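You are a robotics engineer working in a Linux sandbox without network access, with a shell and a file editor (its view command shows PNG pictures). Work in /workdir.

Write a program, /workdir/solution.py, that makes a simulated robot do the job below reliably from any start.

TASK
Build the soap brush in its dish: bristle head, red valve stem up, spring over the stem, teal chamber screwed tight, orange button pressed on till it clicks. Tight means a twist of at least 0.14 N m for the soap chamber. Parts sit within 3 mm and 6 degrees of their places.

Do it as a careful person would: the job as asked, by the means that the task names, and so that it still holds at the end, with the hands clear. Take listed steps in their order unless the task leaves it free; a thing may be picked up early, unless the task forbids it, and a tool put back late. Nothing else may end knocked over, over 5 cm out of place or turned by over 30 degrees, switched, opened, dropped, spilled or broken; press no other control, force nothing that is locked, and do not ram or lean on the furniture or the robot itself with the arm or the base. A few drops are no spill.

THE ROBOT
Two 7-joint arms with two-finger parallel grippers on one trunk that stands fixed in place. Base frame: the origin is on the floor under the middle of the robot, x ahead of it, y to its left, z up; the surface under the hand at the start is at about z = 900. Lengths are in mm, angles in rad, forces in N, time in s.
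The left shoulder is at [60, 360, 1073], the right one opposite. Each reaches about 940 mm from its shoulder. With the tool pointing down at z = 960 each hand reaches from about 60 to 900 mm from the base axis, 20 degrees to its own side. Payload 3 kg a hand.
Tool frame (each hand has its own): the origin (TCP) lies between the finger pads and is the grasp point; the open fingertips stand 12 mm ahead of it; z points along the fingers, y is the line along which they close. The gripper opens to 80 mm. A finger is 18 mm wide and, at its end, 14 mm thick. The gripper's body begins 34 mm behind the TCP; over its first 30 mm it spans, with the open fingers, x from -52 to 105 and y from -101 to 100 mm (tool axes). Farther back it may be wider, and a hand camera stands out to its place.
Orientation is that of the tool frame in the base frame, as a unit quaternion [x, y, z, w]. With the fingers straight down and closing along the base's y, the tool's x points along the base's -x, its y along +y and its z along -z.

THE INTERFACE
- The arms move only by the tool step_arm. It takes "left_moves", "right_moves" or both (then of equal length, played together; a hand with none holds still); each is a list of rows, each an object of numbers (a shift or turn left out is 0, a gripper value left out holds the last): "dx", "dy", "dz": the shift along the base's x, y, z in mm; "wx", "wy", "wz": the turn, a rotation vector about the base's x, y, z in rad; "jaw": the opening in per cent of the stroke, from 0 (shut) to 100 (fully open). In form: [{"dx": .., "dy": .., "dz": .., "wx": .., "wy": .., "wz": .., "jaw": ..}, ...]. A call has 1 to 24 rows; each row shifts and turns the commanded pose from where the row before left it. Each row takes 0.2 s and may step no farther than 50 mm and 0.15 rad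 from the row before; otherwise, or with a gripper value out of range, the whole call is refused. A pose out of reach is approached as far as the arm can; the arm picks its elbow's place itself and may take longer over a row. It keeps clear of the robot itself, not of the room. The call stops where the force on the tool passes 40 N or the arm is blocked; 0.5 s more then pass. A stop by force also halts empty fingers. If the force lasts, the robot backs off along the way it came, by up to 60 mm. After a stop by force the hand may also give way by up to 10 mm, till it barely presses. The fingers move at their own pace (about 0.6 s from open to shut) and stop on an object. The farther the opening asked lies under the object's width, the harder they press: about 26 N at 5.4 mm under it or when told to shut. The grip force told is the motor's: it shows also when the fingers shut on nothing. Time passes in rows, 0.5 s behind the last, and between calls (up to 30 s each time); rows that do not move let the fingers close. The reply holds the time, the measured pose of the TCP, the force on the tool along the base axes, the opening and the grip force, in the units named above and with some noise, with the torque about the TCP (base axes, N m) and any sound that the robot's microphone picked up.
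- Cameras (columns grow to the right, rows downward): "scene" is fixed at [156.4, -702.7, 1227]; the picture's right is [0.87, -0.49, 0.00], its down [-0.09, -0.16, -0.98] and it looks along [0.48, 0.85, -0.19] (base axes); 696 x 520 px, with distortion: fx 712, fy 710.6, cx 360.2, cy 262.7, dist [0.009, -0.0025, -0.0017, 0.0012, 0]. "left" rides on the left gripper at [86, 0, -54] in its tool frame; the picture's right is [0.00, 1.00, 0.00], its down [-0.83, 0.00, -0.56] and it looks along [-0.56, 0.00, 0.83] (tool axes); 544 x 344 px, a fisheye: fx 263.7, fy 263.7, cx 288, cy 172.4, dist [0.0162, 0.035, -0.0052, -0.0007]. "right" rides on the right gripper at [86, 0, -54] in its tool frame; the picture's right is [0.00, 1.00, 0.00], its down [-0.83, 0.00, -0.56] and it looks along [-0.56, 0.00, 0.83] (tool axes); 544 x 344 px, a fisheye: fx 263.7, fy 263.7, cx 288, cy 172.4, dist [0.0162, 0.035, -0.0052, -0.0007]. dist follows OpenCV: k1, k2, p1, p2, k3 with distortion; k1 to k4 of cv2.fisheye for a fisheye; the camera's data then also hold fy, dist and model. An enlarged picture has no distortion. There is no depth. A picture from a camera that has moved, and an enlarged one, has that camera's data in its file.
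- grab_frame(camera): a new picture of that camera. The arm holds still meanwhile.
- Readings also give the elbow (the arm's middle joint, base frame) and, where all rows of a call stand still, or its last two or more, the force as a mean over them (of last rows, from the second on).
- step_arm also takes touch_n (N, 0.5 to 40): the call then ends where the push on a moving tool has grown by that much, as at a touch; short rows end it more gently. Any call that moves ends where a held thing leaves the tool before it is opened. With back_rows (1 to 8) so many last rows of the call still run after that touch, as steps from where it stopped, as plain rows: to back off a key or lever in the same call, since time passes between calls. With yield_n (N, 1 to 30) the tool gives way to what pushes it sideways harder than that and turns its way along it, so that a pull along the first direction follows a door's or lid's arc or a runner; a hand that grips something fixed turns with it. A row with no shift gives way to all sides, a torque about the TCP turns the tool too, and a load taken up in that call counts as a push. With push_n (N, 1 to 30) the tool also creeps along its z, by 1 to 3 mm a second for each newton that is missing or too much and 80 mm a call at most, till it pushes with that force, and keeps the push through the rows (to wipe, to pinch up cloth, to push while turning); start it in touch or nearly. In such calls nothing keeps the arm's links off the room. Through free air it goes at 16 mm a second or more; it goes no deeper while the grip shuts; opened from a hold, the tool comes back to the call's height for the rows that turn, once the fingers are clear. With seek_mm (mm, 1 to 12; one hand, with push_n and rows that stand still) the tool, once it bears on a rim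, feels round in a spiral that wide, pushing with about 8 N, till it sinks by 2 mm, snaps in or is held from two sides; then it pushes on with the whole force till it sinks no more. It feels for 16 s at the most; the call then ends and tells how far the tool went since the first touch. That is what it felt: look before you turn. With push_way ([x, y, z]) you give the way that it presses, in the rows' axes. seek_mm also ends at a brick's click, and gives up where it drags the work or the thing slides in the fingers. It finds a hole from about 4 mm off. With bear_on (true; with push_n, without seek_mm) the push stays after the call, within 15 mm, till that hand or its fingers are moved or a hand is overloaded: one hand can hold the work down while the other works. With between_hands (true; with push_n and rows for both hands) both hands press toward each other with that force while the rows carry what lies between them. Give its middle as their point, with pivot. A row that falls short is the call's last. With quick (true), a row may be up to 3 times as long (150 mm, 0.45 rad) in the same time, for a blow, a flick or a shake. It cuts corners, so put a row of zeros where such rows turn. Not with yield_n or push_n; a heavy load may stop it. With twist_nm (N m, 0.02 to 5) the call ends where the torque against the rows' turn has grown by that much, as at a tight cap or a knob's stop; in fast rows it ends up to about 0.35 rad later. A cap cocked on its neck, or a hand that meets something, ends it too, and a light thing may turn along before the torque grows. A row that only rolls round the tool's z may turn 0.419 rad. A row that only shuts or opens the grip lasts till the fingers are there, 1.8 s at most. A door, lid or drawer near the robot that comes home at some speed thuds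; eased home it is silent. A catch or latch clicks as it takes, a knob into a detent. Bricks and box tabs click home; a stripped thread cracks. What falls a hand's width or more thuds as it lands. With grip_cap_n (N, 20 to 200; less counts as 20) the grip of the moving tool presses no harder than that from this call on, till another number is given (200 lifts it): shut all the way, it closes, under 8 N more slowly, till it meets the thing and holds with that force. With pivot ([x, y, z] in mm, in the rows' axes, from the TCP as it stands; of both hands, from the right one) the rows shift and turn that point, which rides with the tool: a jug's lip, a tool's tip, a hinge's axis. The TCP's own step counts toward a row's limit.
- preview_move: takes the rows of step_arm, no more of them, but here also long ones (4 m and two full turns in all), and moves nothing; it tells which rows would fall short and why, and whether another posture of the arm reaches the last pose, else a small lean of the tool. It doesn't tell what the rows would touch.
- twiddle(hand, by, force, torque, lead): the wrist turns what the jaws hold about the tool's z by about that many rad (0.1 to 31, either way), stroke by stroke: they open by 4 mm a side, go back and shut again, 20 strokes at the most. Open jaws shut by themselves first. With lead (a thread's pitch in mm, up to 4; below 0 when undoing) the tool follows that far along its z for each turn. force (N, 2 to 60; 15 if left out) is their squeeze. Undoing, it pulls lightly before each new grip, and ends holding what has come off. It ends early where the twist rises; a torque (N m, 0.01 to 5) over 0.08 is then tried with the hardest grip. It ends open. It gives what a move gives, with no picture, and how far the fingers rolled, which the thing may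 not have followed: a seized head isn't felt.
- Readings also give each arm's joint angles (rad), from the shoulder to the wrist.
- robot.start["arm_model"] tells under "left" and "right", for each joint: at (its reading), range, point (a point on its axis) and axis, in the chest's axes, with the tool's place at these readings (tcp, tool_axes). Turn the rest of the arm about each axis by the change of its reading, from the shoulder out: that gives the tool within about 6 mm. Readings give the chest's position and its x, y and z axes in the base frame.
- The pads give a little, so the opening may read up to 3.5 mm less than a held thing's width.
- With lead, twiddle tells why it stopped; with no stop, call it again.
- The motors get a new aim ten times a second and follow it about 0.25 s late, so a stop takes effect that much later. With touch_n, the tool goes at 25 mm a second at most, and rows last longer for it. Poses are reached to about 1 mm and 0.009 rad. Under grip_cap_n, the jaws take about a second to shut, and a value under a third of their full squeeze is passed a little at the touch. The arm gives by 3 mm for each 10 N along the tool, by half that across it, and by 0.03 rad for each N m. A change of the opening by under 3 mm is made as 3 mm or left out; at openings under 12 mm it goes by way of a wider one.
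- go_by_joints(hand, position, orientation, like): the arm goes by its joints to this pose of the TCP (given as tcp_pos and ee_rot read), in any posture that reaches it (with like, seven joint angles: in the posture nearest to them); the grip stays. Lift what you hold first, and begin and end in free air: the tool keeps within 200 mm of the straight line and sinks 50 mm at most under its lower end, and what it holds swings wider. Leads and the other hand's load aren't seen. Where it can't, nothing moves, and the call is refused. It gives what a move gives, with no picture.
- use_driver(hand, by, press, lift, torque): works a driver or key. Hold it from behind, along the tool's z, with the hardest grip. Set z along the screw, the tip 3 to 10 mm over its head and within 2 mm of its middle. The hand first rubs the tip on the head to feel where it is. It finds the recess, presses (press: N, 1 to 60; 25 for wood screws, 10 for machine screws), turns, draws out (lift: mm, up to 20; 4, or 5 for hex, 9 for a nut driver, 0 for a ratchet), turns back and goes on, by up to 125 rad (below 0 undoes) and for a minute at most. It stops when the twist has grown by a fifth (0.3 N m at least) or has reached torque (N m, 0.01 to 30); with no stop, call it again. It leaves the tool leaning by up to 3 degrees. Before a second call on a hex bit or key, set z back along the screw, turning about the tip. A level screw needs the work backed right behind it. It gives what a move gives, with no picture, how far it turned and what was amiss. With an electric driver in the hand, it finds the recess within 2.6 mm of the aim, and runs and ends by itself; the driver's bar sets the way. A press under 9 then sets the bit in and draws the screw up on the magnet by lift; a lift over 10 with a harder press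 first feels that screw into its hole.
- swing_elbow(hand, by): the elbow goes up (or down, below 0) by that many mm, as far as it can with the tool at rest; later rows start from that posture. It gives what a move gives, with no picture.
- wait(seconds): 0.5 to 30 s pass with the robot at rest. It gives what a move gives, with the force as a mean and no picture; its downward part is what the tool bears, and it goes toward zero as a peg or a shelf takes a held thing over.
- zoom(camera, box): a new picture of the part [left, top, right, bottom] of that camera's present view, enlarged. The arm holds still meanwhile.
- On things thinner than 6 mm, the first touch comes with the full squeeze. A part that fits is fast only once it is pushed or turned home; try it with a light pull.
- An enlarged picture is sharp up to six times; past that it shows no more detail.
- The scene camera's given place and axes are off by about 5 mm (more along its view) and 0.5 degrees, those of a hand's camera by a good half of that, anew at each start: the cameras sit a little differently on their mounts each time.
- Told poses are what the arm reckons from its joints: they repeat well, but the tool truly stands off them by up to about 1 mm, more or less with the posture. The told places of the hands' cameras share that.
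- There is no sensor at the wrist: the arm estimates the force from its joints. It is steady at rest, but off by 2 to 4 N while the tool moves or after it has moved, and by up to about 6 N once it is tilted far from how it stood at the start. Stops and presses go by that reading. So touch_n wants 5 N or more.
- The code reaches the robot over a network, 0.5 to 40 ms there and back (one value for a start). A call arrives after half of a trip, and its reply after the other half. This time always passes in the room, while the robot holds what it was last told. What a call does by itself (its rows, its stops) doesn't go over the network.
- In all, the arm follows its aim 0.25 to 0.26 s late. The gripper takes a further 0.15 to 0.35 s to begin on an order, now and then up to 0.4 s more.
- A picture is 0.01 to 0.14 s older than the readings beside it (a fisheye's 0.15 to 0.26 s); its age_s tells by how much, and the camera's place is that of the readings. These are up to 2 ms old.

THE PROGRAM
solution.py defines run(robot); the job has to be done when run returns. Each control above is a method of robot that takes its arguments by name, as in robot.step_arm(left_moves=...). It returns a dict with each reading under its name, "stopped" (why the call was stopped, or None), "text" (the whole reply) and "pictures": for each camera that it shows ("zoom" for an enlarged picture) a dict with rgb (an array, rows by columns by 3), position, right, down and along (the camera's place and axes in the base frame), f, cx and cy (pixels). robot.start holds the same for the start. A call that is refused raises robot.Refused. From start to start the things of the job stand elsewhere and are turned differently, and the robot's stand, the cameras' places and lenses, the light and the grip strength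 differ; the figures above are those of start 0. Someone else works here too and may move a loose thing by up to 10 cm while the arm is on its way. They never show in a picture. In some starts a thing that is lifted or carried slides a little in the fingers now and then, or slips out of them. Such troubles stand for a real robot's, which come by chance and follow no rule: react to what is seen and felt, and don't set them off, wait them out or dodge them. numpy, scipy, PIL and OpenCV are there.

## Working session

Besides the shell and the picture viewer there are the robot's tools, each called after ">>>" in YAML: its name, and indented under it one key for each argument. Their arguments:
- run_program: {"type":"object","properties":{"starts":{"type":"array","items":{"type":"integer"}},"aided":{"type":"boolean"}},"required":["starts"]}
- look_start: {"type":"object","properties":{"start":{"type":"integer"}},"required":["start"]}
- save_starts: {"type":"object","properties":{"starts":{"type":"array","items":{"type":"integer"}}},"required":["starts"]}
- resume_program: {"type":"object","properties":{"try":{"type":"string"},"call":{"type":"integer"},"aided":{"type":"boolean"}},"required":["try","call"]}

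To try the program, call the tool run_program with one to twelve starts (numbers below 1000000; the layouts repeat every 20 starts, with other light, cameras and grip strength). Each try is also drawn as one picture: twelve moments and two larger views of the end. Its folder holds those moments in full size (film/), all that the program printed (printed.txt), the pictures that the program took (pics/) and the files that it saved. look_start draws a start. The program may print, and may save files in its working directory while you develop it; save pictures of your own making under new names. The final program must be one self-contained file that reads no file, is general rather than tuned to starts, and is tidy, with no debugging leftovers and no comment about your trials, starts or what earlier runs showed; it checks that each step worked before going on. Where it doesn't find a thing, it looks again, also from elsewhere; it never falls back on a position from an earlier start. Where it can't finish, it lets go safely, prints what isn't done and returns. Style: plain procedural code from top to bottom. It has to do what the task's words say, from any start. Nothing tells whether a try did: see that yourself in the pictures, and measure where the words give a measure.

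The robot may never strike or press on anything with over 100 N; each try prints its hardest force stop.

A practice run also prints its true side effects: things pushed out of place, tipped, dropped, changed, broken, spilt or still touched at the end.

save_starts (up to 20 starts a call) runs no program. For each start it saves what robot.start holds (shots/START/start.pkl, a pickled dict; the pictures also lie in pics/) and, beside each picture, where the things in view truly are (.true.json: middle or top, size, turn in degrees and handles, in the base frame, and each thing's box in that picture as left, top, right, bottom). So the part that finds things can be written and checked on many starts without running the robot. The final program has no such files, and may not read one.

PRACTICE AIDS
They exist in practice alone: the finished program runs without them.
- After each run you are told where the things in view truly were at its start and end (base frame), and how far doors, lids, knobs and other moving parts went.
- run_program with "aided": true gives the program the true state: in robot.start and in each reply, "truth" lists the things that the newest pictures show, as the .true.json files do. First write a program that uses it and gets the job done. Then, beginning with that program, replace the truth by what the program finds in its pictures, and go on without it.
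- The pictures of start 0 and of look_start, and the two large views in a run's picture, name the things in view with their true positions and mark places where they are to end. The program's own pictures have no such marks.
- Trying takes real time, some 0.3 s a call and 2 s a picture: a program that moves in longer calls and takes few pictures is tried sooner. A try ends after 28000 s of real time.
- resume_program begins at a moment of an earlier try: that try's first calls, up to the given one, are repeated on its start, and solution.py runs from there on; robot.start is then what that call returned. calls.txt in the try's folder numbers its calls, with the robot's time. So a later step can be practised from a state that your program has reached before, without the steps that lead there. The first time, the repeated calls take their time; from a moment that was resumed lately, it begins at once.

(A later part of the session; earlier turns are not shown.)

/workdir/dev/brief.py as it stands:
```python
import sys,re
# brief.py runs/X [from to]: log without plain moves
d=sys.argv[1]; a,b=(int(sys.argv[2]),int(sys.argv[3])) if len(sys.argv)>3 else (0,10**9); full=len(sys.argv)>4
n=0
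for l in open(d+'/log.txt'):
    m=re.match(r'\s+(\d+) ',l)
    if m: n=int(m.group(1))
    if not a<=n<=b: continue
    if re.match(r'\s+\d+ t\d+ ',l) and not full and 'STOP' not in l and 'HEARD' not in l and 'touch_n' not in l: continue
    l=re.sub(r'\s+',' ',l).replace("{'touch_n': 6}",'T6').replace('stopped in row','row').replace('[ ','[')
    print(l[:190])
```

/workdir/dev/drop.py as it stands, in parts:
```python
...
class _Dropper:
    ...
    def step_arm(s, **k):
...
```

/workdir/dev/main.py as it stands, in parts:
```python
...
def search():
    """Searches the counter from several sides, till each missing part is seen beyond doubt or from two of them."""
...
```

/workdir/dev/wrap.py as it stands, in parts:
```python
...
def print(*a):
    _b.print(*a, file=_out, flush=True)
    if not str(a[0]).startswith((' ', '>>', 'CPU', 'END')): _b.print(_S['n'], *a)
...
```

>>> run_program:
  starts: [40,41,42,43,44,45,46,47,48,49]
  aided: true

```text
start 40: the program ran to its end; ended at 253 s after 147 calls; force stops 0; side effects: none; picture: runs/037_start40/film.png
truly, at the start (base frame, mm): brush dish middle [576.0, -16.0, 908.0], turned -64.0 degrees; bristle head middle [632.0, 106.0, 923.0], turned 133.0 degrees; brush valve middle [748.0, 152.0, 922.0], turned 114.0 degrees; valve spring middle [586.0, -98.0, 912.0], turned -167.0 degrees; soap chamber middle [645.0, -176.0, 926.0], turned -9.0 degrees; push button middle [690.0, -31.0, 912.0], turned 59.0 degrees; dish cloth middle [845.0, -223.0, 904.0], its own corners [[750.0, -128.0, 903.0], [751.0, -317.0, 904.0], [939.0, -314.0, 903.0], [937.0, -131.0, 903.0]], 100% lying open; mug of coffee middle [840.0, -435.0, 947.0], turned -120.0 degrees; kitchen scale tare button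 middle [797.0, -30.0, 919.0], slid to -0.0 (shut 0.0, open 2.0); blender speed dial middle [987.0, -230.0, 985.0], turned to 0.0 degrees (shut 0.0, open 120.0)
truly, at the end (base frame, mm): brush dish middle [576.0, -16.0, 908.0], turned -66.0 degrees; bristle head middle [576.0, -16.0, 928.0], turned 107.0 degrees; brush valve middle [576.0, -16.0, 961.0], turned 82.0 degrees; valve spring middle [576.0, -16.0, 969.0], turned -175.0 degrees; soap chamber middle [576.0, -16.0, 965.0], turned -76.0 degrees; push button middle [577.0, -16.0, 998.0], turned 50.0 degrees; kitchen scale tare button middle [797.0, -30.0, 919.0], slid to -0.0 (shut 0.0, open 2.0); kitchen scale middle [880.0, 30.0, 909.0], turned -87.0 degrees; dish cloth middle [845.0, -223.0, 904.0], its own corners [[750.0, -128.0, 903.0], [751.0, -317.0, 904.0], [939.0, -314.0, 903.0], [937.0, -131.0, 903.0]], 100% lying open
truly, parts that move: kitchen scale tare button slides from 0 (shut) to 2 (open) mm: -0 at the start, -0 to -0 on the way, -0 at the end; blender speed dial turns from 0 (shut) to 120 (open) degrees: 0 at the start, 0 to 0 on the way, 0 at the end; left crockery cupboard door turns from 0 (shut) to 100 (open) degrees: 0 at the start, 0 to 0 on the way, 0 at the end; dial turns from 0 (shut) to 355 (open) degrees: 0 at the start, 0 to 0 on the way, 0 at the end
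146 The brush is built.

start 41: the program ran to its end; ended at 267 s after 167 calls; force stops 0; side effects: none; picture: runs/037_start41/film.png
truly, at the start (base frame, mm): brush dish middle [434.0, 65.0, 908.0], turned 136.0 degrees; bristle head middle [352.0, 139.0, 923.0], turned -10.0 degrees; brush valve middle [528.0, 94.0, 922.0], turned -121.0 degrees; valve spring middle [609.0, 5.0, 912.0], turned -18.0 degrees; soap chamber middle [539.0, -137.0, 926.0], turned -112.0 degrees; push button middle [510.0, -23.0, 912.0], turned 55.0 degrees; kitchen scale middle [601.0, 219.0, 909.0], turned -42.0 degrees; kitchen scale tare button middle [584.0, 119.0, 919.0], slid to -0.0 (shut 0.0, open 2.0); dish cloth middle [755.0, 16.0, 904.0], its own corners [[621.0, 16.0, 903.0], [755.0, -117.0, 904.0], [886.0, 18.0, 903.0], [754.0, 146.0, 903.0]], 100% lying open; kitchen roll middle [749.0, 425.0, 1024.0], turned -45.0 degrees; mug of coffee middle [902.0, -138.0, 947.0], turned -75.0 degrees
truly, at the end (base frame, mm): brush dish middle [435.0, 64.0, 908.0], turned 134.0 degrees; bristle head middle [435.0, 63.0, 928.0], turned -23.0 degrees; brush valve middle [435.0, 63.0, 961.0], turned -140.0 degrees; valve spring middle [434.0, 62.0, 969.0], turned -79.0 degrees; soap chamber middle [435.0, 63.0, 965.0], turned -128.0 degrees; push button middle [435.0, 63.0, 997.0], turned 117.0 degrees; kitchen scale tare button middle [584.0, 119.0, 919.0], slid to -0.0 (shut 0.0, open 2.0); kitchen scale middle [601.0, 219.0, 909.0], turned -42.0 degrees; dish cloth middle [755.0, 16.0, 904.0], its own corners [[621.0, 16.0, 903.0], [755.0, -117.0, 904.0], [886.0, 18.0, 903.0], [754.0, 146.0, 903.0]], 100% lying open
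truly, parts that move: kitchen scale tare button slides from 0 (shut) to 2 (open) mm: -0 at the start, -0 to -0 on the way, -0 at the end; blender speed dial turns from 0 (shut) to 120 (open) degrees: 0 at the start, 0 to 0 on the way, 0 at the end; dial turns from 0 (shut) to 355 (open) degrees: 0 at the start, 0 to 0 on the way, 0 at the end; left crockery cupboard door turns from 0 (shut) to 100 (open) degrees: 0 at the start, 0 to 0 on the way, 0 at the end
166 The brush is built.

start 42: the program ran to its end; ended at 263 s after 145 calls; force stops 0; side effects: none; picture: runs/037_start42/film.png
truly, at the start (base frame, mm): brush dish middle [692.0, 137.0, 908.0], turned -71.0 degrees; bristle head middle [704.0, 0.0, 923.0], turned -30.0 degrees; brush valve middle [597.0, 73.0, 922.0], turned -56.0 degrees; valve spring middle [631.0, 19.0, 912.0], turned -157.0 degrees; soap chamber middle [683.0, -107.0, 926.0], turned -115.0 degrees; push button middle [808.0, -56.0, 912.0], turned -1.0 degrees; mug of coffee middle [940.0, -335.0, 947.0], turned -120.0 degrees
truly, at the end (base frame, mm): brush dish middle [693.0, 137.0, 908.0], turned -73.0 degrees; bristle head middle [694.0, 138.0, 928.0], turned -38.0 degrees; brush valve middle [694.0, 138.0, 961.0], turned -59.0 degrees; valve spring middle [693.0, 137.0, 969.0], turned -104.0 degrees; soap chamber middle [694.0, 138.0, 965.0], turned -101.0 degrees; push button middle [694.0, 138.0, 997.0], turned 29.0 degrees; kitchen scale tare button middle [897.0, 70.0, 919.0], slid to -0.0 (shut 0.0, open 2.0); kitchen scale middle [980.0, 130.0, 909.0], turned -87.0 degrees; dish cloth middle [945.0, -123.0, 904.0], its own corners [[850.0, -28.0, 903.0], [851.0, -217.0, 904.0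], [1039.0, -214.0, 903.0], [1037.0, -31.0, 903.0]], 100% lying open
truly, parts that move: kitchen scale tare button slides from 0 (shut) to 2 (open) mm: -0 at the start, -0 to -0 on the way, -0 at the end; blender speed dial turns from 0 (shut) to 120 (open) degrees: 0 at the start, 0 to 0 on the way, 0 at the end; left crockery cupboard door turns from 0 (shut) to 100 (open) degrees: 0 at the start, 0 to 0 on the way, 0 at the end; dial turns from 0 (shut) to 355 (open) degrees: 0 at the start, 0 to 0 on the way, 0 at the end
144 The brush is built.

start 43: the program ran to its end; ended at 255 s after 158 calls; force stops 0; side effects: none; picture: runs/037_start43/film.png
truly, at the start (base frame, mm): brush dish middle [448.0, 20.0, 908.0], turned -54.0 degrees; bristle head middle [614.0, -90.0, 923.0], turned -88.0 degrees; brush valve middle [493.0, 190.0, 922.0], turned -67.0 degrees; valve spring middle [575.0, -18.0, 912.0], turned 74.0 degrees; soap chamber middle [514.0, -62.0, 926.0], turned 52.0 degrees; push button middle [542.0, 126.0, 912.0], turned 45.0 degrees; kitchen scale middle [636.0, 255.0, 909.0], turned -42.0 degrees; kitchen scale tare button middle [620.0, 154.0, 919.0], slid to -0.0 (shut 0.0, open 2.0); kitchen roll middle [785.0, 460.0, 1024.0], turned -45.0 degrees; milk jug middle [834.0, 304.0, 950.0], turned -135.0 degrees; kitchen roll stand middle [785.0, 460.0, 1037.0], turned -45.0 degrees; dish cloth middle [790.0, 51.0, 904.0], its own corners [[656.0, 51.0, 903.0], [790.0, -82.0, 904.0], [922.0, 53.0, 903.0], [790.0, 181.0, 903.0]], 100% lying open; blender speed dial middle [896.0, 147.0, 985.0], turned to 0.0 degrees (shut 0.0, open 120.0); blender jug middle [979.0, 194.0, 1153.0], turned -45.0 degrees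; blender middle [962.0, 212.0, 975.0], turned -45.0 degrees
truly, at the end (base frame, mm): brush dish middle [448.0, 19.0, 908.0], turned -56.0 degrees; bristle head middle [449.0, 19.0, 928.0], turned -99.0 degrees; brush valve middle [449.0, 20.0, 961.0], turned -96.0 degrees; valve spring middle [449.0, 20.0, 969.0], turned 149.0 degrees; soap chamber middle [449.0, 19.0, 965.0], turned 98.0 degrees; push button middle [449.0, 19.0, 997.0], turned 15.0 degrees; kitchen scale tare button middle [620.0, 154.0, 919.0], slid to -0.0 (shut 0.0, open 2.0); kitchen scale middle [636.0, 255.0, 909.0], turned -42.0 degrees; dish cloth middle [790.0, 51.0, 904.0], its own corners [[656.0, 51.0, 903.0], [790.0, -82.0, 904.0], [922.0, 53.0, 903.0], [790.0, 181.0, 903.0]], 100% lying open
truly, parts that move: kitchen scale tare button slides from 0 (shut) to 2 (open) mm: -0 at the start, -0 to -0 on the way, -0 at the end; blender speed dial turns from 0 (shut) to 120 (open) degrees: 0 at the start, 0 to 0 on the way, 0 at the end; dial turns from 0 (shut) to 355 (open) degrees: 0 at the start, 0 to 0 on the way, 0 at the end; left crockery cupboard door turns from 0 (shut) to 100 (open) degrees: 0 at the start, 0 to 0 on the way, 0 at the end
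157 The brush is built.

start 44: the program ran to its end; ended at 309 s after 173 calls; force stops 0; side effects: none; picture: runs/037_start44/film.png
truly, at the start (base frame, mm): brush dish middle [593.0, -14.0, 908.0], turned -180.0 degrees; bristle head middle [622.0, 183.0, 923.0], turned 93.0 degrees; brush valve middle [558.0, 101.0, 922.0], turned -37.0 degrees; valve spring middle [741.0, 46.0, 912.0], turned -91.0 degrees; soap chamber middle [739.0, -112.0, 926.0], turned 14.0 degrees; push button middle [627.0, 89.0, 912.0], turned -140.0 degrees; mug of coffee middle [890.0, -385.0, 947.0], turned -120.0 degrees; kitchen scale tare button middle [847.0, 20.0, 919.0], slid to -0.0 (shut 0.0, open 2.0); dish cloth middle [895.0, -173.0, 904.0], its own corners [[800.0, -78.0, 903.0], [801.0, -267.0, 904.0], [989.0, -264.0, 903.0], [987.0, -81.0, 903.0]], 100% lying open
truly, at the end (base frame, mm): brush dish middle [594.0, -14.0, 908.0], turned 179.0 degrees; bristle head middle [594.0, -14.0, 928.0], turned 47.0 degrees; brush valve middle [594.0, -14.0, 961.0], turned -67.0 degrees; valve spring middle [594.0, -14.0, 969.0], turned -164.0 degrees; soap chamber middle [594.0, -14.0, 965.0], turned -42.0 degrees; push button middle [594.0, -14.0, 997.0], turned -136.0 degrees; kitchen scale tare button middle [847.0, 20.0, 919.0], slid to -0.0 (shut 0.0, open 2.0); dish cloth middle [895.0, -173.0, 904.0], its own corners [[800.0, -78.0, 903.0], [801.0, -267.0, 904.0], [989.0, -264.0, 903.0], [987.0, -81.0, 903.0]], 100% lying open; kitchen scale middle [930.0, 80.0, 909.0], turned -87.0 degrees
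truly, parts that move: kitchen scale tare button slides from 0 (shut) to 2 (open) mm: -0 at the start, -0 to -0 on the way, -0 at the end; left crockery cupboard door turns from 0 (shut) to 100 (open) degrees: 0 at the start, 0 to 0 on the way, 0 at the end; blender speed dial turns from 0 (shut) to 120 (open) degrees: 0 at the start, 0 to 0 on the way, 0 at the end; dial turns from 0 (shut) to 355 (open) degrees: 0 at the start, 0 to 0 on the way, 0 at the end
56 Trouble: the spring slipped out of the fingers.
172 The brush is built.

start 45: the program ran to its end; ended at 228 s after 137 calls; force stops 0; side effects: none; picture: runs/037_start45/film.png
truly, at the start (base frame, mm): brush dish middle [392.0, 21.0, 908.0], turned -114.0 degrees; bristle head middle [615.0, -84.0, 923.0], turned 119.0 degrees; brush valve middle [540.0, 4.0, 922.0], turned 78.0 degrees; valve spring middle [488.0, 83.0, 912.0], turned 30.0 degrees; soap chamber middle [501.0, -68.0, 926.0], turned 152.0 degrees; push button middle [541.0, -134.0, 912.0], turned 50.0 degrees; kitchen scale tare button middle [584.0, 118.0, 919.0], slid to -0.0 (shut 0.0, open 2.0); kitchen scale middle [601.0, 219.0, 909.0], turned -42.0 degrees; kitchen roll middle [750.0, 424.0, 1024.0], turned -45.0 degrees; milk jug middle [799.0, 269.0, 950.0], turned -135.0 degrees; kitchen roll stand middle [750.0, 424.0, 1037.0], turned -45.0 degrees
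truly, at the end (base frame, mm): brush dish middle [392.0, 20.0, 908.0], turned -116.0 degrees; bristle head middle [393.0, 20.0, 928.0], turned 100.0 degrees; brush valve middle [393.0, 20.0, 961.0], turned 87.0 degrees; valve spring middle [393.0, 19.0, 969.0], turned -25.0 degrees; soap chamber middle [393.0, 20.0, 965.0], turned 140.0 degrees; push button middle [393.0, 20.0, 998.0], turned 19.0 degrees; kitchen scale tare button middle [584.0, 118.0, 919.0], slid to -0.0 (shut 0.0, open 2.0); kitchen scale middle [601.0, 219.0, 909.0], turned -42.0 degrees; dish cloth middle [755.0, 16.0, 904.0], its own corners [[621.0, 16.0, 903.0], [755.0, -118.0, 904.0], [886.0, 18.0, 903.0], [755.0, 146.0, 903.0]], 100% lying open
truly, parts that move: kitchen scale tare button slides from 0 (shut) to 2 (open) mm: -0 at the start, -0 to -0 on the way, -0 at the end; blender speed dial turns from 0 (shut) to 120 (open) degrees: 0 at the start, 0 to 0 on the way, 0 at the end; dial turns from 0 (shut) to 355 (open) degrees: 0 at the start, 0 to 0 on the way, 0 at the end
136 The brush is built.

start 46: the program ran to its end; ended at 246 s after 145 calls; force stops 0; side effects: none; picture: runs/037_start46/film.png
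truly, at the start (base frame, mm): brush dish middle [497.0, 76.0, 908.0], turned -36.0 degrees; bristle head middle [534.0, 189.0, 923.0], turned -133.0 degrees; brush valve middle [528.0, -38.0, 922.0], turned -73.0 degrees; valve spring middle [441.0, 20.0, 912.0], turned -42.0 degrees; soap chamber middle [585.0, -81.0, 926.0], turned 72.0 degrees; push button middle [701.0, 4.0, 912.0], turned 42.0 degrees; knob middle [820.0, 495.0, 1175.0], turned -45.0 degrees; kitchen scale tare button middle [655.0, 189.0, 919.0], slid to -0.0 (shut 0.0, open 2.0); kitchen scale middle [672.0, 290.0, 909.0], turned -42.0 degrees; kitchen roll middle [820.0, 495.0, 1024.0], turned -45.0 degrees; milk jug middle [870.0, 340.0, 950.0], turned -135.0 degrees; blender speed dial middle [931.0, 182.0, 985.0], turned to 0.0 degrees (shut 0.0, open 120.0); blender jug middle [1015.0, 230.0, 1153.0], turned -45.0 degrees; dish cloth middle [825.0, 87.0, 904.0], its own corners [[692.0, 87.0, 903.0], [826.0, -46.0, 904.0], [957.0, 89.0, 903.0], [825.0, 217.0, 903.0]], 100% lying open; kitchen roll stand middle [820.0, 495.0, 1037.0], turned -45.0 degrees; blender middle [997.0, 248.0, 975.0], turned -45.0 degrees
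truly, at the end (base frame, mm): brush dish middle [497.0, 76.0, 908.0], turned -37.0 degrees; bristle head middle [497.0, 77.0, 928.0], turned -154.0 degrees; brush valve middle [497.0, 77.0, 961.0], turned -50.0 degrees; valve spring middle [497.0, 77.0, 969.0], turned -15.0 degrees; soap chamber middle [497.0, 77.0, 965.0], turned 24.0 degrees; push button middle [497.0, 77.0, 997.0], turned -13.0 degrees; kitchen scale tare button middle [655.0, 189.0, 919.0], slid to -0.0 (shut 0.0, open 2.0); kitchen scale middle [672.0, 290.0, 909.0], turned -42.0 degrees; dish cloth middle [825.0, 87.0, 904.0], its own corners [[692.0, 87.0, 903.0], [826.0, -46.0, 904.0], [957.0, 89.0, 903.0], [825.0, 217.0, 903.0]], 100% lying open; knob middle [820.0, 495.0, 1175.0], turned -45.0 degrees
truly, parts that move: kitchen scale tare button slides from 0 (shut) to 2 (open) mm: -0 at the start, -0 to -0 on the way, -0 at the end; blender speed dial turns from 0 (shut) to 120 (open) degrees: 0 at the start, 0 to 0 on the way, 0 at the end; left crockery cupboard door turns from 0 (shut) to 100 (open) degrees: 0 at the start, 0 to 0 on the way, 0 at the end; dial turns from 0 (shut) to 355 (open) degrees: 0 at the start, 0 to 0 on the way, 0 at the end
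144 The brush is built.

start 47: the program ran to its end; ended at 240 s after 143 calls; force stops 0; side effects: none; picture: runs/037_start47/film.png
truly, at the start (base frame, mm): brush dish middle [416.0, -70.0, 908.0], turned 63.0 degrees; bristle head middle [365.0, 55.0, 923.0], turned -175.0 degrees; brush valve middle [376.0, 163.0, 922.0], turned -7.0 degrees; valve spring middle [607.0, -131.0, 912.0], turned 65.0 degrees; soap chamber middle [558.0, -81.0, 926.0], turned 155.0 degrees; push button middle [508.0, -8.0, 912.0], turned -30.0 degrees; kitchen scale tare button middle [584.0, 119.0, 919.0], slid to -0.0 (shut 0.0, open 2.0); kitchen scale middle [601.0, 219.0, 909.0], turned -42.0 degrees; kitchen roll middle [749.0, 425.0, 1024.0], turned -45.0 degrees; milk jug middle [799.0, 269.0, 950.0], turned -135.0 degrees; dish cloth middle [755.0, 16.0, 904.0], its own corners [[621.0, 16.0, 903.0], [755.0, -117.0, 904.0], [886.0, 18.0, 903.0], [754.0, 146.0, 903.0]], 100% lying open; kitchen roll stand middle [749.0, 425.0, 1037.0], turned -45.0 degrees; mug of coffee middle [902.0, -138.0, 947.0], turned -75.0 degrees; blender speed dial middle [861.0, 112.0, 985.0], turned to 0.0 degrees (shut 0.0, open 120.0)
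truly, at the end (base frame, mm): brush dish middle [417.0, -71.0, 908.0], turned 60.0 degrees; bristle head middle [417.0, -71.0, 928.0], turned 144.0 degrees; brush valve middle [417.0, -71.0, 961.0], turned -59.0 degrees; valve spring middle [416.0, -70.0, 969.0], turned -8.0 degrees; soap chamber middle [417.0, -71.0, 965.0], turned 85.0 degrees; push button middle [417.0, -71.0, 997.0], turned -71.0 degrees; kitchen scale tare button middle [584.0, 119.0, 919.0], slid to -0.0 (shut 0.0, open 2.0); kitchen scale middle [601.0, 219.0, 909.0], turned -42.0 degrees; dish cloth middle [755.0, 16.0, 904.0], its own corners [[621.0, 16.0, 903.0], [755.0, -117.0, 904.0], [886.0, 18.0, 903.0], [754.0, 146.0, 903.0]], 100% lying open
truly, parts that move: kitchen scale tare button slides from 0 (shut) to 2 (open) mm: -0 at the start, -0 to -0 on the way, -0 at the end; blender speed dial turns from 0 (shut) to 120 (open) degrees: 0 at the start, 0 to 0 on the way, 0 at the end; left crockery cupboard door turns from 0 (shut) to 100 (open) degrees: 0 at the start, 0 to 0 on the way, 0 at the end; dial turns from 0 (shut) to 355 (open) degrees: 0 at the start, 0 to 0 on the way, 0 at the end
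142 The brush is built.

start 48: the program ran to its end; ended at 235 s after 134 calls; force stops 0; side effects: none; picture: runs/037_start48/film.png
truly, at the start (base frame, mm): brush dish middle [581.0, -94.0, 908.0], turned 41.0 degrees; bristle head middle [461.0, 164.0, 923.0], turned 65.0 degrees; brush valve middle [458.0, 14.0, 922.0], turned -26.0 degrees; valve spring middle [629.0, 141.0, 912.0], turned -50.0 degrees; soap chamber middle [641.0, 4.0, 926.0], turned -97.0 degrees; push button middle [516.0, 55.0, 912.0], turned -147.0 degrees; kitchen scale tare button middle [655.0, 189.0, 919.0], slid to -0.0 (shut 0.0, open 2.0); kitchen scale middle [672.0, 290.0, 909.0], turned -42.0 degrees; dish cloth middle [825.0, 86.0, 904.0], its own corners [[692.0, 86.0, 903.0], [826.0, -47.0, 904.0], [957.0, 89.0, 903.0], [825.0, 217.0, 903.0]], 100% lying open
truly, at the end (base frame, mm): brush dish middle [582.0, -95.0, 908.0], turned 39.0 degrees; bristle head middle [582.0, -96.0, 928.0], turned 42.0 degrees; brush valve middle [582.0, -96.0, 961.0], turned -36.0 degrees; valve spring middle [582.0, -96.0, 969.0], turned -81.0 degrees; soap chamber middle [582.0, -96.0, 965.0], turned -134.0 degrees; push button middle [582.0, -96.0, 997.0], turned -154.0 degrees; kitchen scale tare button middle [655.0, 189.0, 919.0], slid to -0.0 (shut 0.0, open 2.0); dish cloth middle [825.0, 86.0, 904.0], its own corners [[692.0, 86.0, 903.0], [826.0, -47.0, 904.0], [957.0, 89.0, 903.0], [825.0, 217.0, 903.0]], 100% lying open; mug of coffee middle [972.0, -67.0, 947.0], turned -75.0 degrees
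truly, parts that move: kitchen scale tare button slides from 0 (shut) to 2 (open) mm: -0 at the start, -0 to -0 on the way, -0 at the end; blender speed dial turns from 0 (shut) to 120 (open) degrees: 0 at the start, 0 to 0 on the way, 0 at the end; left crockery cupboard door turns from 0 (shut) to 100 (open) degrees: 0 at the start, 0 to 0 on the way, 0 at the end; dial turns from 0 (shut) to 355 (open) degrees: 0 at the start, 0 to 0 on the way, 0 at the end
133 The brush is built.

start 49: the program ran to its end; ended at 320 s after 170 calls; force stops 0; side effects: none; picture: runs/037_start49/film.png
truly, at the start (base frame, mm): brush dish middle [598.0, 73.0, 908.0], turned -81.0 degrees; bristle head middle [593.0, 185.0, 923.0], turned 57.0 degrees; brush valve middle [712.0, -32.0, 922.0], turned -178.0 degrees; valve spring middle [526.0, -5.0, 912.0], turned -4.0 degrees; soap chamber middle [585.0, -74.0, 926.0], turned -42.0 degrees; push button middle [708.0, 60.0, 912.0], turned 174.0 degrees; mug of coffee middle [840.0, -335.0, 947.0], turned -120.0 degrees; dish cloth middle [845.0, -122.0, 904.0], its own corners [[750.0, -28.0, 903.0], [751.0, -217.0, 904.0], [939.0, -214.0, 903.0], [937.0, -30.0, 903.0]], 100% lying open; kitchen scale tare button middle [797.0, 71.0, 919.0], slid to -0.0 (shut 0.0, open 2.0)
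truly, at the end (base frame, mm): brush dish middle [599.0, 73.0, 908.0], turned -86.0 degrees; bristle head middle [599.0, 73.0, 928.0], turned 91.0 degrees; brush valve middle [600.0, 73.0, 961.0], turned 62.0 degrees; valve spring middle [599.0, 73.0, 969.0], turned -71.0 degrees; soap chamber middle [599.0, 73.0, 965.0], turned -138.0 degrees; push button middle [599.0, 73.0, 997.0], turned 111.0 degrees; kitchen scale tare button middle [797.0, 71.0, 919.0], slid to -0.0 (shut 0.0, open 2.0); kitchen scale middle [880.0, 130.0, 909.0], turned -87.0 degrees; dish cloth middle [845.0, -122.0, 904.0], its own corners [[750.0, -28.0, 903.0], [751.0, -217.0, 904.0], [939.0, -214.0, 903.0], [937.0, -30.0, 903.0]], 100% lying open
truly, parts that move: kitchen scale tare button slides from 0 (shut) to 2 (open) mm: -0 at the start, -0 to -0 on the way, -0 at the end; blender speed dial turns from 0 (shut) to 120 (open) degrees: 0 at the start, 0 to 0 on the way, 0 at the end; dial turns from 0 (shut) to 355 (open) degrees: 0 at the start, 0 to 0 on the way, 0 at the end; left crockery cupboard door turns from 0 (shut) to 100 (open) degrees: 0 at the start, 0 to 0 on the way, 0 at the end
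26 Trouble: the head is not where it was seen.
169 The brush is built.
```

```bash
cd /workdir; python3 dev/brief.py runs/037_start45 70 115 full | cut -c1-150 | tail -42; tail -45 runs/037_start45/calls.txt | head -12
```

```text
>> screw 
 74 fit_resting chamber q1.10 [391.9 21.8 945.0 t0.0] true [392 22 945-997 t0] 0.3s 
 75 t120 l n13 [391.1 21.4 1023.3] yaw41 lean0.2 o72.2 F[1.1 0. -0.7] Tz0.03 
 76 t122 l n10 T6 [391.1 21.4 974.1] yaw41 lean0.2 o72.2 F[1.5 0.4 0.6] Tz0.29 
 77 t124 l n1 [391.2 21.4 974.1] yaw41 lean0.2 o51.4 F[1.6 0.4 0.4] Tz0.28 
 78 t129 l n23 {'push_n': 10} [391.5 21.5 972. ] yaw-211 lean0.3 o51.4 F[2. 0.6 8. ] Tz0.09 
 79 t131 l n5 {'push_n': 1} [391.7 21.7 972.1] yaw-211 lean0.4 o51.4 F[0.8 0.3 2.7] Tz0.15 
 80 t132 l n1 [391.6 21.8 970.8] yaw-211 lean0.4 o72.4 F[1.1 -0.4 0.8] Tz0.17 
 81 t137 l n24 [392.1 22. 971.3] yaw-22 lean0.1 o72.4 F[0.2 -1.2 0.8] Tz0.06 
 82 t140 l n10 [392. 22.4 971.4] yaw41 lean0.1 o72.4 F[0.4 0.4 -0.1] Tz0.02 
 83 t142 l n1 [392. 22.4 971.4] yaw41 lean0.1 o51.0 F[0.5 0.4 -0.1] Tz0.03 
 84 t147 l n23 {'push_n': 10} [392.1 22.5 969. ] yaw-211 lean0.2 o51.0 F[1.1 0.7 8. ] Tz0.09 
 85 t148 l n5 {'push_n': 1} [391.9 21.7 969.4] yaw-211 lean0.1 o51.0 F[1.2 -0.1 0.6] Tz0.1 
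 86 t149 l n1 [392.2 21. 969.2] yaw-211 lean0.1 o72.0 F[1.3 -0.5 1. ] Tz-0.04 
 87 t154 l n24 [392.2 21.3 969.1] yaw-21 lean0.1 o72.0 F[1.1 0.3 0.5] Tz0.01 
 88 t157 l n10 [391.7 21. 968.9] yaw41 lean0.4 o72.0 F[1.4 0.5 0.3] Tz-0.11 
 89 t159 l n1 [391.7 21. 969. ] yaw41 lean0.3 o50.7 F[1.5 0.5 -0.1] Tz-0.09 
 90 t164 l n23 {'push_n': 10} [392.6 21.1 967.3] yaw-142 lean0.3 o50.7 F[1. -1.3 10.3] Tz0.06 
 91 t165 l n5 {'push_n': 1} [391.2 22.1 967.3] yaw-142 lean0.2 o50.7 F[0.7 0.5 0.4] Tz-0.07 
 92 t166 l n1 [391.2 22.1 967.3] yaw-142 lean0.2 o71.7 F[0.6 0.2 0.1] Tz-0.07 
 93 t172 l n24 [391.2 22.1 966.9] yaw41 lean0.1 o71.7 F[1.5 -0.1 0.2] Tz0.01 
 94 t172 l n1 [391.2 22.1 966.8] yaw41 lean0.1 o71.7 F[1.5 0. 0.3] Tz0.01 
 95 t174 l n1 [391.2 22.1 966.8] yaw41 lean0.1 o51.0 F[1.5 -0.1 0.3] Tz0.01 
 96 t176 l n5 {'push_n': 25} [391.8 21.5 966.6] yaw41 lean0.2 o51.0 F[-0.4 1.1 24.3] Tz0.11 
 97 t180 l n24 {'push_n': 25, 'twist_nm': 0.22} [391.9 20.6 966.5] yaw-2 lean0.4 o51.0 F[0.6 -0.2 2.7] Tz0.03 STOP row 16 (left 
 98 t182 l n5 {'push_n': 25} [392.4 20.8 966.2] yaw-2 lean0.9 o51.0 F[-0.5 -0.9 24.4] Tz0.05 
 99 t183 l n24 {'push_n': 25, 'twist_nm': 0.22} [392.3 21. 966.6] yaw-3 lean0.7 o51.0 F[0.8 0.4 1.7] Tz0.07 STOP row 2 (left h 
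 100 t184 l n5 {'push_n': 1} [392.3 22. 966.7] yaw-3 lean0.9 o51.0 F[0.7 0.3 -0.4] Tz0.08 
 101 t185 l n1 [392.3 22. 966.7] yaw-3 lean0.9 o72.0 F[0.8 0.4 -0.5] Tz0.08 
 102 t186 l n4 [391.9 21.8 1019.2] yaw-3 lean0.9 o72.0 F[0.4 0.4 0.7] Tz-0.08 
 104 fit_resting chamber q1.16 [392.3 22.2 939.4 t0.0] true [392 22 939-991 t0] 0.3s 
>> centre 1.2 
 105 fit_resting dish q1.28 [392.2 20.8 900.0 t0.0] true [392 20 900-916 t0] 0.2s 
 106 fit_resting chamber q1.16 [392.4 22.1 939.4 t0.0] true [392 22 939-991 t0] 0.1s 
 107 t190 l n8 [392.3 21.6 1017.8] yaw-46 lean0.2 o72.0 F[0.3 0.8 0.2] Tz-0.06 
 108 t192 l n10 T6 [391.6 22. 968.8] yaw-46 lean0.2 o72.0 F[1. 0.3 1. ] Tz0.19 
 109 t194 l n1 [391.6 22. 968.8] yaw-46 lean0.2 o51.2 F[1. 0.2 1.1] Tz0.21 
 110 t195 l n3 [392.3 21.8 971.8] yaw-46 lean0.2 o51.2 F[0.4 -0.5 -0.9] Tz-0.04 
 111 t196 l n3 [391.8 20.9 971.2] yaw-46 lean0.2 o51.2 F[0.9 -0.5 -0.6] Tz-0.03 
 112 t198 l n4 T6 [392. 20.9 968.7] yaw-46 lean0.2 o51.2 F[1.7 -0.4 0. ] Tz0.17 STOP row 4 (left h 
 113 t199 l n1 [392. 20.9 968.7] yaw-46 lean0.2 o72.2 F[1.6 -0.3 -0.5] Tz0.18 
 114 t200 l n4 [391.8 21.2 1019.1] yaw-46 lean0.2 o72.2 F[1. 0.5 0.1] Tz-0.2 
93 171.8 s step_arm
94 172.5 s step_arm
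95 174.1 s step_arm
96 175.6 s step_arm
97 180.4 s step_arm
98 181.9 s step_arm
99 182.8 s step_arm
100 184.3 s step_arm
101 185.2 s step_arm
102 186.5 s step_arm
103 186.5 s zoom
104 186.7 s zoom
```

```bash
cd /workdir && cat > solution.py <<'E'
import numpy as np
def run(robot):
    h='left' if robot.start['left_grip_force']>5 else 'right'
    def turns():
        r=robot.grab_frame(camera='scene'); T={t['name']:t for t in r['truth']}
        r=robot.grab_frame(camera=h); T.update({t['name']:t for t in r['truth']})
        return {k.split()[-1]:T[k].get('turn',T[k].get('turned')) for k in ('brush dish','bristle head','soap chamber') if k in T} or T
    def step(rows,**k):
        r=robot.step_arm(**{h+'_moves':rows},**k); return r
    r=robot.grab_frame(camera='scene'); print([t for t in r['truth'] if 'chamber' in t['name']])
    print('begin',turns())
    step([{}]*5,push_n=25)
    for w in (+0.02,-0.02,+0.02,-0.02):
        r=step([dict(wz=w)]*8+[{}]*3,push_n=25)
        print('shut',w,'Tz',r[h+'_wrist_torque'][2],'Fz',r[h+'_ft_force'][2],'j7',r[h+'_joint angles'][6],turns())
    step([{}]*5,push_n=1); step([dict(jaw=90)])
    for w in (+0.02,-0.02,+0.02,-0.02):
        r=step([dict(wz=w)]*8+[{}]*3)
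        print('open',w,'Tz',r[h+'_wrist_torque'][2],'Fz',r[h+'_ft_force'][2])
E
```

```text
(no output)
```

>>> resume_program:
  try: "runs/037_start45"
  call: 100
  aided: true

```text
start 45: the program ran to its end; ended at 210 s after 22 calls; force stops 0; side effects: none; picture: runs/038_start45/film.png
truly, at the start (base frame, mm): brush dish middle [392.0, 21.0, 908.0], turned -114.0 degrees; bristle head middle [615.0, -84.0, 923.0], turned 119.0 degrees; brush valve middle [540.0, 4.0, 922.0], turned 78.0 degrees; valve spring middle [488.0, 83.0, 912.0], turned 30.0 degrees; soap chamber middle [501.0, -68.0, 926.0], turned 152.0 degrees; push button middle [541.0, -134.0, 912.0], turned 50.0 degrees; kitchen scale tare button middle [584.0, 118.0, 919.0], slid to -0.0 (shut 0.0, open 2.0); kitchen scale middle [601.0, 219.0, 909.0], turned -42.0 degrees; kitchen roll middle [750.0, 424.0, 1024.0], turned -45.0 degrees; milk jug middle [799.0, 269.0, 950.0], turned -135.0 degrees; kitchen roll stand middle [750.0, 424.0, 1037.0], turned -45.0 degrees
truly, at the end (base frame, mm): brush dish middle [392.0, 20.0, 908.0], turned -116.0 degrees; bristle head middle [392.0, 22.0, 928.0], turned 102.0 degrees; soap chamber middle [392.0, 22.0, 965.0], turned 140.0 degrees; push button middle [541.0, -134.0, 912.0], turned 50.0 degrees; kitchen scale tare button middle [584.0, 118.0, 919.0], slid to -0.0 (shut 0.0, open 2.0); kitchen scale middle [601.0, 219.0, 909.0], turned -42.0 degrees; dish cloth middle [755.0, 16.0, 904.0], its own corners [[621.0, 16.0, 903.0], [755.0, -118.0, 904.0], [886.0, 18.0, 903.0], [755.0, 146.0, 903.0]], 100% lying open
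truly, parts that move: kitchen scale tare button slides from 0 (shut) to 2 (open) mm: -0 at the start, -0 to -0 on the way, -0 at the end; blender speed dial turns from 0 (shut) to 120 (open) degrees: 0 at the start, 0 to 0 on the way, 0 at the end; dial turns from 0 (shut) to 355 (open) degrees: 0 at the start, 0 to 0 on the way, 0 at the end
[{'name': 'soap chamber', 'centre': [392.0, 22.0, 965.0], 'size': [52.0, 52.0, 52.0], 'yaw': 140.0, 'tilt': 0, 'foot_top_z': [939.0, 992.0]}]
begin {'dish': None, 'head': None, 'chamber': None}
shut 0.02 Tz 0.02 Fz 25.9 j7 0.881 {'dish': None, 'head': None, 'chamber': None}
shut -0.02 Tz 0.1 Fz 25.1 j7 0.717 {'dish': None, 'head': None, 'chamber': None}
shut 0.02 Tz -0.04 Fz 25.2 j7 0.874 {'dish': None, 'head': None, 'chamber': None}
shut -0.02 Tz -0.04 Fz 25.5 j7 0.723 {'dish': None, 'head': None, 'chamber': None}
open 0.02 Tz 0.08 Fz 0.4
open -0.02 Tz 0.1 Fz 0.4
open 0.02 Tz 0.07 Fz 0.0
open -0.02 Tz 0.1 Fz 0.5
```

```bash
cd /workdir && cat > solution.py <<'E'
import numpy as np
def run(robot):
    h='left' if robot.start['left_grip_force']>5 else 'right'
    def turns():
        r=robot.grab_frame(camera='scene'); T={t['name']:t for t in r['truth']}
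        return [T[k]['yaw'] if k in T else None for k in ('brush dish','bristle head','soap chamber')]
    def step(rows,**k):
        return robot.step_arm(**{h+'_moves':rows},**k)
    print('begin',turns())
    for P,w,tw in ((25,-0.05,0.22),(25,-0.05,0.3),(25,-0.05,0.4),(25,-0.05,0.5),(10,0.05,0.14),(10,0.05,0.2),(15,0.05,0.2),(15,0.05,0.3),(20,0.05,0.3),(25,0.05,0.22),(25,0.05,0.3),(25,0.05,0.4),(30,0.05,0.5)):
        step([{}]*5,push_n=P)
        r=step([dict(wz=w)]*6,push_n=P,twist_nm=tw)
        print(P,w,tw,'j7',r[h+'_joint angles'][6],turns(),(r['stopped'] or '')[:110])
    step([{}]*5,push_n=1); step([dict(jaw=90)])
E
```

```text
(no output)
```

>>> resume_program:
  try: "runs/037_start45"
  call: 100
  aided: true

```text
start 45: the program ran to its end; ended at 228 s after 42 calls; force stops 0; side effects: none; picture: runs/039_start45/film.png
truly, at the start (base frame, mm): brush dish middle [392.0, 21.0, 908.0], turned -114.0 degrees; bristle head middle [615.0, -84.0, 923.0], turned 119.0 degrees; brush valve middle [540.0, 4.0, 922.0], turned 78.0 degrees; valve spring middle [488.0, 83.0, 912.0], turned 30.0 degrees; soap chamber middle [501.0, -68.0, 926.0], turned 152.0 degrees; push button middle [541.0, -134.0, 912.0], turned 50.0 degrees; kitchen scale tare button middle [584.0, 118.0, 919.0], slid to -0.0 (shut 0.0, open 2.0); kitchen scale middle [601.0, 219.0, 909.0], turned -42.0 degrees; kitchen roll middle [750.0, 424.0, 1024.0], turned -45.0 degrees; milk jug middle [799.0, 269.0, 950.0], turned -135.0 degrees; kitchen roll stand middle [750.0, 424.0, 1037.0], turned -45.0 degrees
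truly, at the end (base frame, mm): brush dish middle [400.0, 14.0, 908.0], turned -113.0 degrees; bristle head middle [402.0, 13.0, 928.0], turned 137.0 degrees; soap chamber middle [402.0, 13.0, 965.0], turned -152.0 degrees; push button middle [541.0, -134.0, 912.0], turned 50.0 degrees; kitchen scale tare button middle [584.0, 118.0, 919.0], slid to -0.0 (shut 0.0, open 2.0); kitchen scale middle [601.0, 219.0, 909.0], turned -42.0 degrees; dish cloth middle [755.0, 16.0, 904.0], its own corners [[621.0, 16.0, 903.0], [755.0, -118.0, 904.0], [886.0, 18.0, 903.0], [755.0, 146.0, 903.0]], 100% lying open
truly, parts that move: kitchen scale tare button slides from 0 (shut) to 2 (open) mm: -0 at the start, -0 to -0 on the way, -0 at the end
begin [-116.0, 100.0, 140.0]
25 -0.05 0.22 j7 0.686 [-116.0, 99.0, 138.0] stopped in row 3 (left hand): the torque grew by the amount asked; the commanded pose is now the measured one
25 -0.05 0.3 j7 0.578 [-116.0, 94.0, 132.0] stopped in row 3 (left hand): the torque grew by the amount asked; the commanded pose is now the measured one
25 -0.05 0.4 j7 0.443 [-118.0, 87.0, 125.0] stopped in row 5 (left hand): the torque grew by the amount asked; the commanded pose is now the measured one
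25 -0.05 0.5 j7 0.14 [-122.0, 71.0, 109.0] 
10 0.05 0.14 j7 0.442 [-122.0, 87.0, 125.0] 
10 0.05 0.2 j7 0.752 [-121.0, 104.0, 142.0] 
15 0.05 0.2 j7 0.78 [-121.0, 106.0, 144.0] stopped in row 2 (left hand): the torque grew by the amount asked; the commanded pose is now the measured one
15 0.05 0.3 j7 1.093 [-117.0, 123.0, 161.0] 
20 0.05 0.3 j7 1.288 [-116.0, 133.0, 171.0] stopped in row 5 (left hand): the torque grew by the amount asked; the commanded pose is now the measured one
25 0.05 0.22 j7 1.302 [-116.0, 133.0, 172.0] stopped in row 2 (left hand): the torque grew by the amount asked; the commanded pose is now the measured one
25 0.05 0.3 j7 1.316 [-115.0, 131.0, 173.0] stopped in row 2 (left hand): the torque grew by the amount asked; the commanded pose is now the measured one
25 0.05 0.4 j7 1.625 [-113.0, 136.0, -170.0] 
30 0.05 0.5 j7 1.925 [-113.0, 137.0, -153.0]
```

```bash
cd /workdir && sed -i 's/for P,w,tw in .*/for P,w,tw in ((12,0.05,0.14),(12,0.05,1),(15,0.05,0.2),(15,0.05,1),(18,0.05,0.25),(18,0.05,1),(22,0.05,0.3),(22,0.05,1),(26,0.05,1)):/; s/\[:110\]/[:50]/' solution.py; for s in 41 42 46; do grep -B1 -A2 "twist_nm" runs/037_start$s/log.txt | tail -7 | cut -c1-140; echo; done
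```

```text
  111 t194 l n5 {'push_n': 25} [433.3  63.3 968.6] yaw48 lean0.3 o51.1 F[-1.   0.9 23.3] Tz-0.12  
  112 t198 l n24 {'push_n': 25, 'twist_nm': 0.22} [434.6  63.1 968.7] yaw17 lean0.6 o50.8 F[ 0.6 -2.4  1.8] Tz-0.22 STOP stopped in row 12 (
  113 t199 l n5 {'push_n': 25} [434.4  62.7 968.2] yaw17 lean1.3 o50.8 F[ 3.   0.4 22.8] Tz-0.22  
  114 t200 l n24 {'push_n': 25, 'twist_nm': 0.22} [434.4  62.2 968.4] yaw16 lean1.2 o50.8 F[ 2.5 -1.6  1.5] Tz-0.17 STOP stopped in row 2 (l
  115 t202 l n5 {'push_n': 1} [433.2  62.8 968.7] yaw16 lean1.2 o50.8 F[ 3.6 -1.8 -1.6] Tz-0.18  
  116 t203 l n1  [433.2  62.9 968.6] yaw16 lean1.2 o71.8 F[ 3.3 -1.9 -1.4] Tz-0.18  

  102 t190 l n5 {'push_n': 25} [693.7 138.8 965.9] yaw68 lean0.8 o51.1 F[-2.7  1.3 24.4] Tz0.03  
  103 t192 l n24 {'push_n': 25, 'twist_nm': 0.22} [693.6 138.8 966.3] yaw64 lean0.8 o51.1 F[-2.6  0.8  4.1] Tz0.09 STOP stopped in row 3 (le
  104 t193 l n5 {'push_n': 25} [694.  138.6 965.8] yaw64 lean1.0 o51.1 F[-4.   2.7 23.5] Tz0.12  
  105 t195 l n24 {'push_n': 25, 'twist_nm': 0.22} [694.4 137.1 966. ] yaw49 lean1.3 o51.1 F[-1.6  1.4  3. ] Tz0.0 STOP stopped in row 6 (lef
  106 t197 l n5 {'push_n': 1} [694.6 138.5 966.2] yaw49 lean1.3 o51.1 F[-0.7  0.3 -2. ] Tz0.07  
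  107 t198 l n1  [694.3 138.6 965.7] yaw49 lean1.3 o72.2 F[ 0.2  0.6 -1.1] Tz0.12  

  100 t187 r n5 {'push_n': 25} [497.9  76.4 968.7] yaw221 lean0.6 o51.0 F[ 0.1 -0.7 24.5] Tz-0.09  
  101 t188 r n24 {'push_n': 25, 'twist_nm': 0.22} [497.9  76.5 969. ] yaw218 lean0.7 o51.0 F[1.1 2.  2.3] Tz0.09 STOP stopped in row 3 (righ
  102 t190 r n5 {'push_n': 25} [498.   76.5 968.6] yaw218 lean1.3 o51.0 F[ 0.2  1.  24.8] Tz0.02  
  103 t191 r n24 {'push_n': 25, 'twist_nm': 0.22} [498.4  75.6 968.8] yaw212 lean1.3 o51.0 F[0.7 0.8 3.6] Tz0.04 STOP stopped in row 3 (righ
  104 t192 r n5 {'push_n': 1} [498.1  76.6 968.9] yaw212 lean1.5 o51.0 F[1.3 1.9 0.5] Tz-0.01  
  105 t193 r n1  [498.1  76.5 968.9] yaw212 lean1.5 o71.9 F[1.2 1.9 0.4] Tz-0.01  
```

>>> resume_program:
  try: "runs/037_start45"
  call: 100
  aided: true

```text
start 45: the program ran to its end; ended at 216 s after 30 calls; force stops 0; side effects: none; picture: runs/040_start45/film.png
truly, at the start (base frame, mm): brush dish middle [392.0, 21.0, 908.0], turned -114.0 degrees; bristle head middle [615.0, -84.0, 923.0], turned 119.0 degrees; brush valve middle [540.0, 4.0, 922.0], turned 78.0 degrees; valve spring middle [488.0, 83.0, 912.0], turned 30.0 degrees; soap chamber middle [501.0, -68.0, 926.0], turned 152.0 degrees; push button middle [541.0, -134.0, 912.0], turned 50.0 degrees; kitchen scale tare button middle [584.0, 118.0, 919.0], slid to -0.0 (shut 0.0, open 2.0); kitchen scale middle [601.0, 219.0, 909.0], turned -42.0 degrees; kitchen roll middle [750.0, 424.0, 1024.0], turned -45.0 degrees; milk jug middle [799.0, 269.0, 950.0], turned -135.0 degrees; kitchen roll stand middle [750.0, 424.0, 1037.0], turned -45.0 degrees
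truly, at the end (base frame, mm): brush dish middle [394.0, 19.0, 908.0], turned -111.0 degrees; bristle head middle [395.0, 19.0, 928.0], turned -141.0 degrees; soap chamber middle [395.0, 19.0, 965.0], turned -95.0 degrees; push button middle [541.0, -134.0, 912.0], turned 50.0 degrees; kitchen scale tare button middle [584.0, 118.0, 919.0], slid to -0.0 (shut 0.0, open 2.0); kitchen scale middle [601.0, 219.0, 909.0], turned -42.0 degrees; dish cloth middle [755.0, 16.0, 904.0], its own corners [[621.0, 16.0, 903.0], [755.0, -118.0, 904.0], [886.0, 18.0, 903.0], [755.0, 146.0, 903.0]], 100% lying open
truly, parts that move: kitchen scale tare button slides from 0 (shut) to 2 (open) mm: -0 at the start, -0 to -0 on the way, -0 at the end
begin [-116.0, 100.0, 140.0]
12 0.05 0.14 j7 0.777 [-116.0, 104.0, 143.0] stopped in row 3 (left hand): the torque grew by t
12 0.05 1 j7 1.089 [-115.0, 121.0, 161.0] 
15 0.05 0.2 j7 1.391 [-115.0, 138.0, 178.0] 
15 0.05 1 j7 1.693 [-114.0, 155.0, -165.0] 
18 0.05 0.25 j7 1.995 [-113.0, 173.0, -148.0] 
18 0.05 1 j7 2.08 [-113.0, -170.0, -130.0] 
22 0.05 0.3 j7 2.046 [-113.0, -169.0, -130.0] stopped in row 2 (left hand): the torque grew by t
22 0.05 1 j7 2.091 [-112.0, -154.0, -112.0] 
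26 0.05 1 j7 2.093 [-111.0, -142.0, -95.0]
```

```bash
cd /workdir; python3 - <<'E'
import glob,re
for d in sorted(glob.glob('runs/0[123]*')):
    try: L=open(d+'/log.txt').read().split('\n')
    except: continue
    out=[]
    for i,l in enumerate(L):
        if "'twist_nm': 0.22" in l:
            try:
                y0=int(re.search(r'yaw(-?\d+)',L[i-1]).group(1)); y1=int(re.search(r'yaw(-?\d+)',l).group(1))
            except: continue
            out.append(f"{y0-y1}{'S' if 'STOP' in l else '-'}")
    if out: print(d[5:],*out,end=' | ')
E
```

```text
018_start0 23S 5S | 018_start2 41S 2S | 018_start3 8S 6S | 018_start5 8S 14S | 018_start6 13S 18S | 019_start10 12S 6S | 019_start11 68- 2S 3S | 019_start12 6S 3S | 019_start13 18S 6S | 019_start7 4S 68- 3S 1S | 019_start8 7S 68- 2S 2S | 020_start1 9S 4S | 020_start8 18S 2S | 021_start15 18S 4S | 021_start18 5S 4S | 021_start19 11S 2S | 025_start16 3S 54S | 025_start17 26S 9S | 026_start17 3S 2S | 026_start5 15S 2S | 029_start14 19S 69- 3S 18S | 031_start22 60S 1S | 031_start24 26S 1S | 031_start27 4S 6S | 031_start28 69- 2S 2S | 031_start34 8S 8S | 031_start37 12S 0S | 032_start5 7S 4S | 033_start5 6S 7S | 034_start5 15S 1S | 035_start14 57S 3S | 037_start40 10S 11S | 037_start41 31S 1S | 037_start42 4S 15S | 037_start43 33S 3S | 037_start44 6S 8S | 037_start45 43S 1S | 037_start46 3S 6S | 037_start47 26S 3S | 037_start48 6S 8S | 037_start49 64S 10S | 
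```

```bash
cd /workdir && python3 - <<'E'
import glob,re
for d in sorted(glob.glob('runs/0[23]*')):
    try: L=open(d+'/log.txt').read().split('\n')
    except: continue
    out=[];tot=0;z=None
    for i,l in enumerate(L):
        if l.startswith('>> screw'):
            z=next(re.search(r'\[\S+ \S+ (\S+) t',m).group(1) for m in L[i:] if 'chamber q' in m)
        if "'push_n'" in l and re.search(r' n2\d ',l):
            y0=int(re.search(r'yaw(-?\d+)',L[i-1]).group(1)); y1=int(re.search(r'yaw(-?\d+)',l).group(1))
            tot+=y0-y1
            if 'twist' in l: out.append(f"{tot}{'S' if 'STOP' in l else '-'}")
            else: run=tot
    if out: print(d[5:],'z',z,'run',run,*out)
E
```

```text
020_start1 z 945.2 run 711 720S 724S
020_start8 z 945.3 run 718 736S 738S
021_start15 z 945.2 run 706 724S 728S
021_start18 z 945.4 run 732 737S 741S
021_start19 z 945.5 run 750 761S 763S
025_start16 z 945.0 run 684 687S 741S
025_start17 z 945.1 run 694 720S 729S
026_start17 z 945.2 run 712 715S 717S
026_start5 z 945.3 run 723 738S 740S
029_start14 z 945.1 run 698 717S 786- 789S 807S
031_start22 z 945.3 run 727 787S 788S
031_start24 z 945.4 run 732 758S 759S
031_start27 z 945.3 run 724 728S 734S
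031_start28 z 945.1 run 698 767- 769S 771S
031_start34 z 945.2 run 704 712S 720S
031_start37 z 945.2 run 709 721S 721S
032_start5 z 945.3 run 717 724S 728S
033_start5 z 945.4 run 734 740S 747S
034_start5 z 945.3 run 717 732S 733S
035_start14 z 944.9 run 674 731S 734S
037_start40 z 945.2 run 708 718S 729S
037_start41 z 945.1 run 697 728S 729S
037_start42 z 945.2 run 706 710S 725S
037_start43 z 945.0 run 686 719S 722S
037_start44 z 945.4 run 731 737S 745S
037_start45 z 945.0 run 687 730S 731S
037_start46 z 945.3 run 715 718S 724S
037_start47 z 945.4 run 729 755S 758S
037_start48 z 945.1 run 702 708S 716S
037_start49 z 945.1 run 695 759S 769S
```

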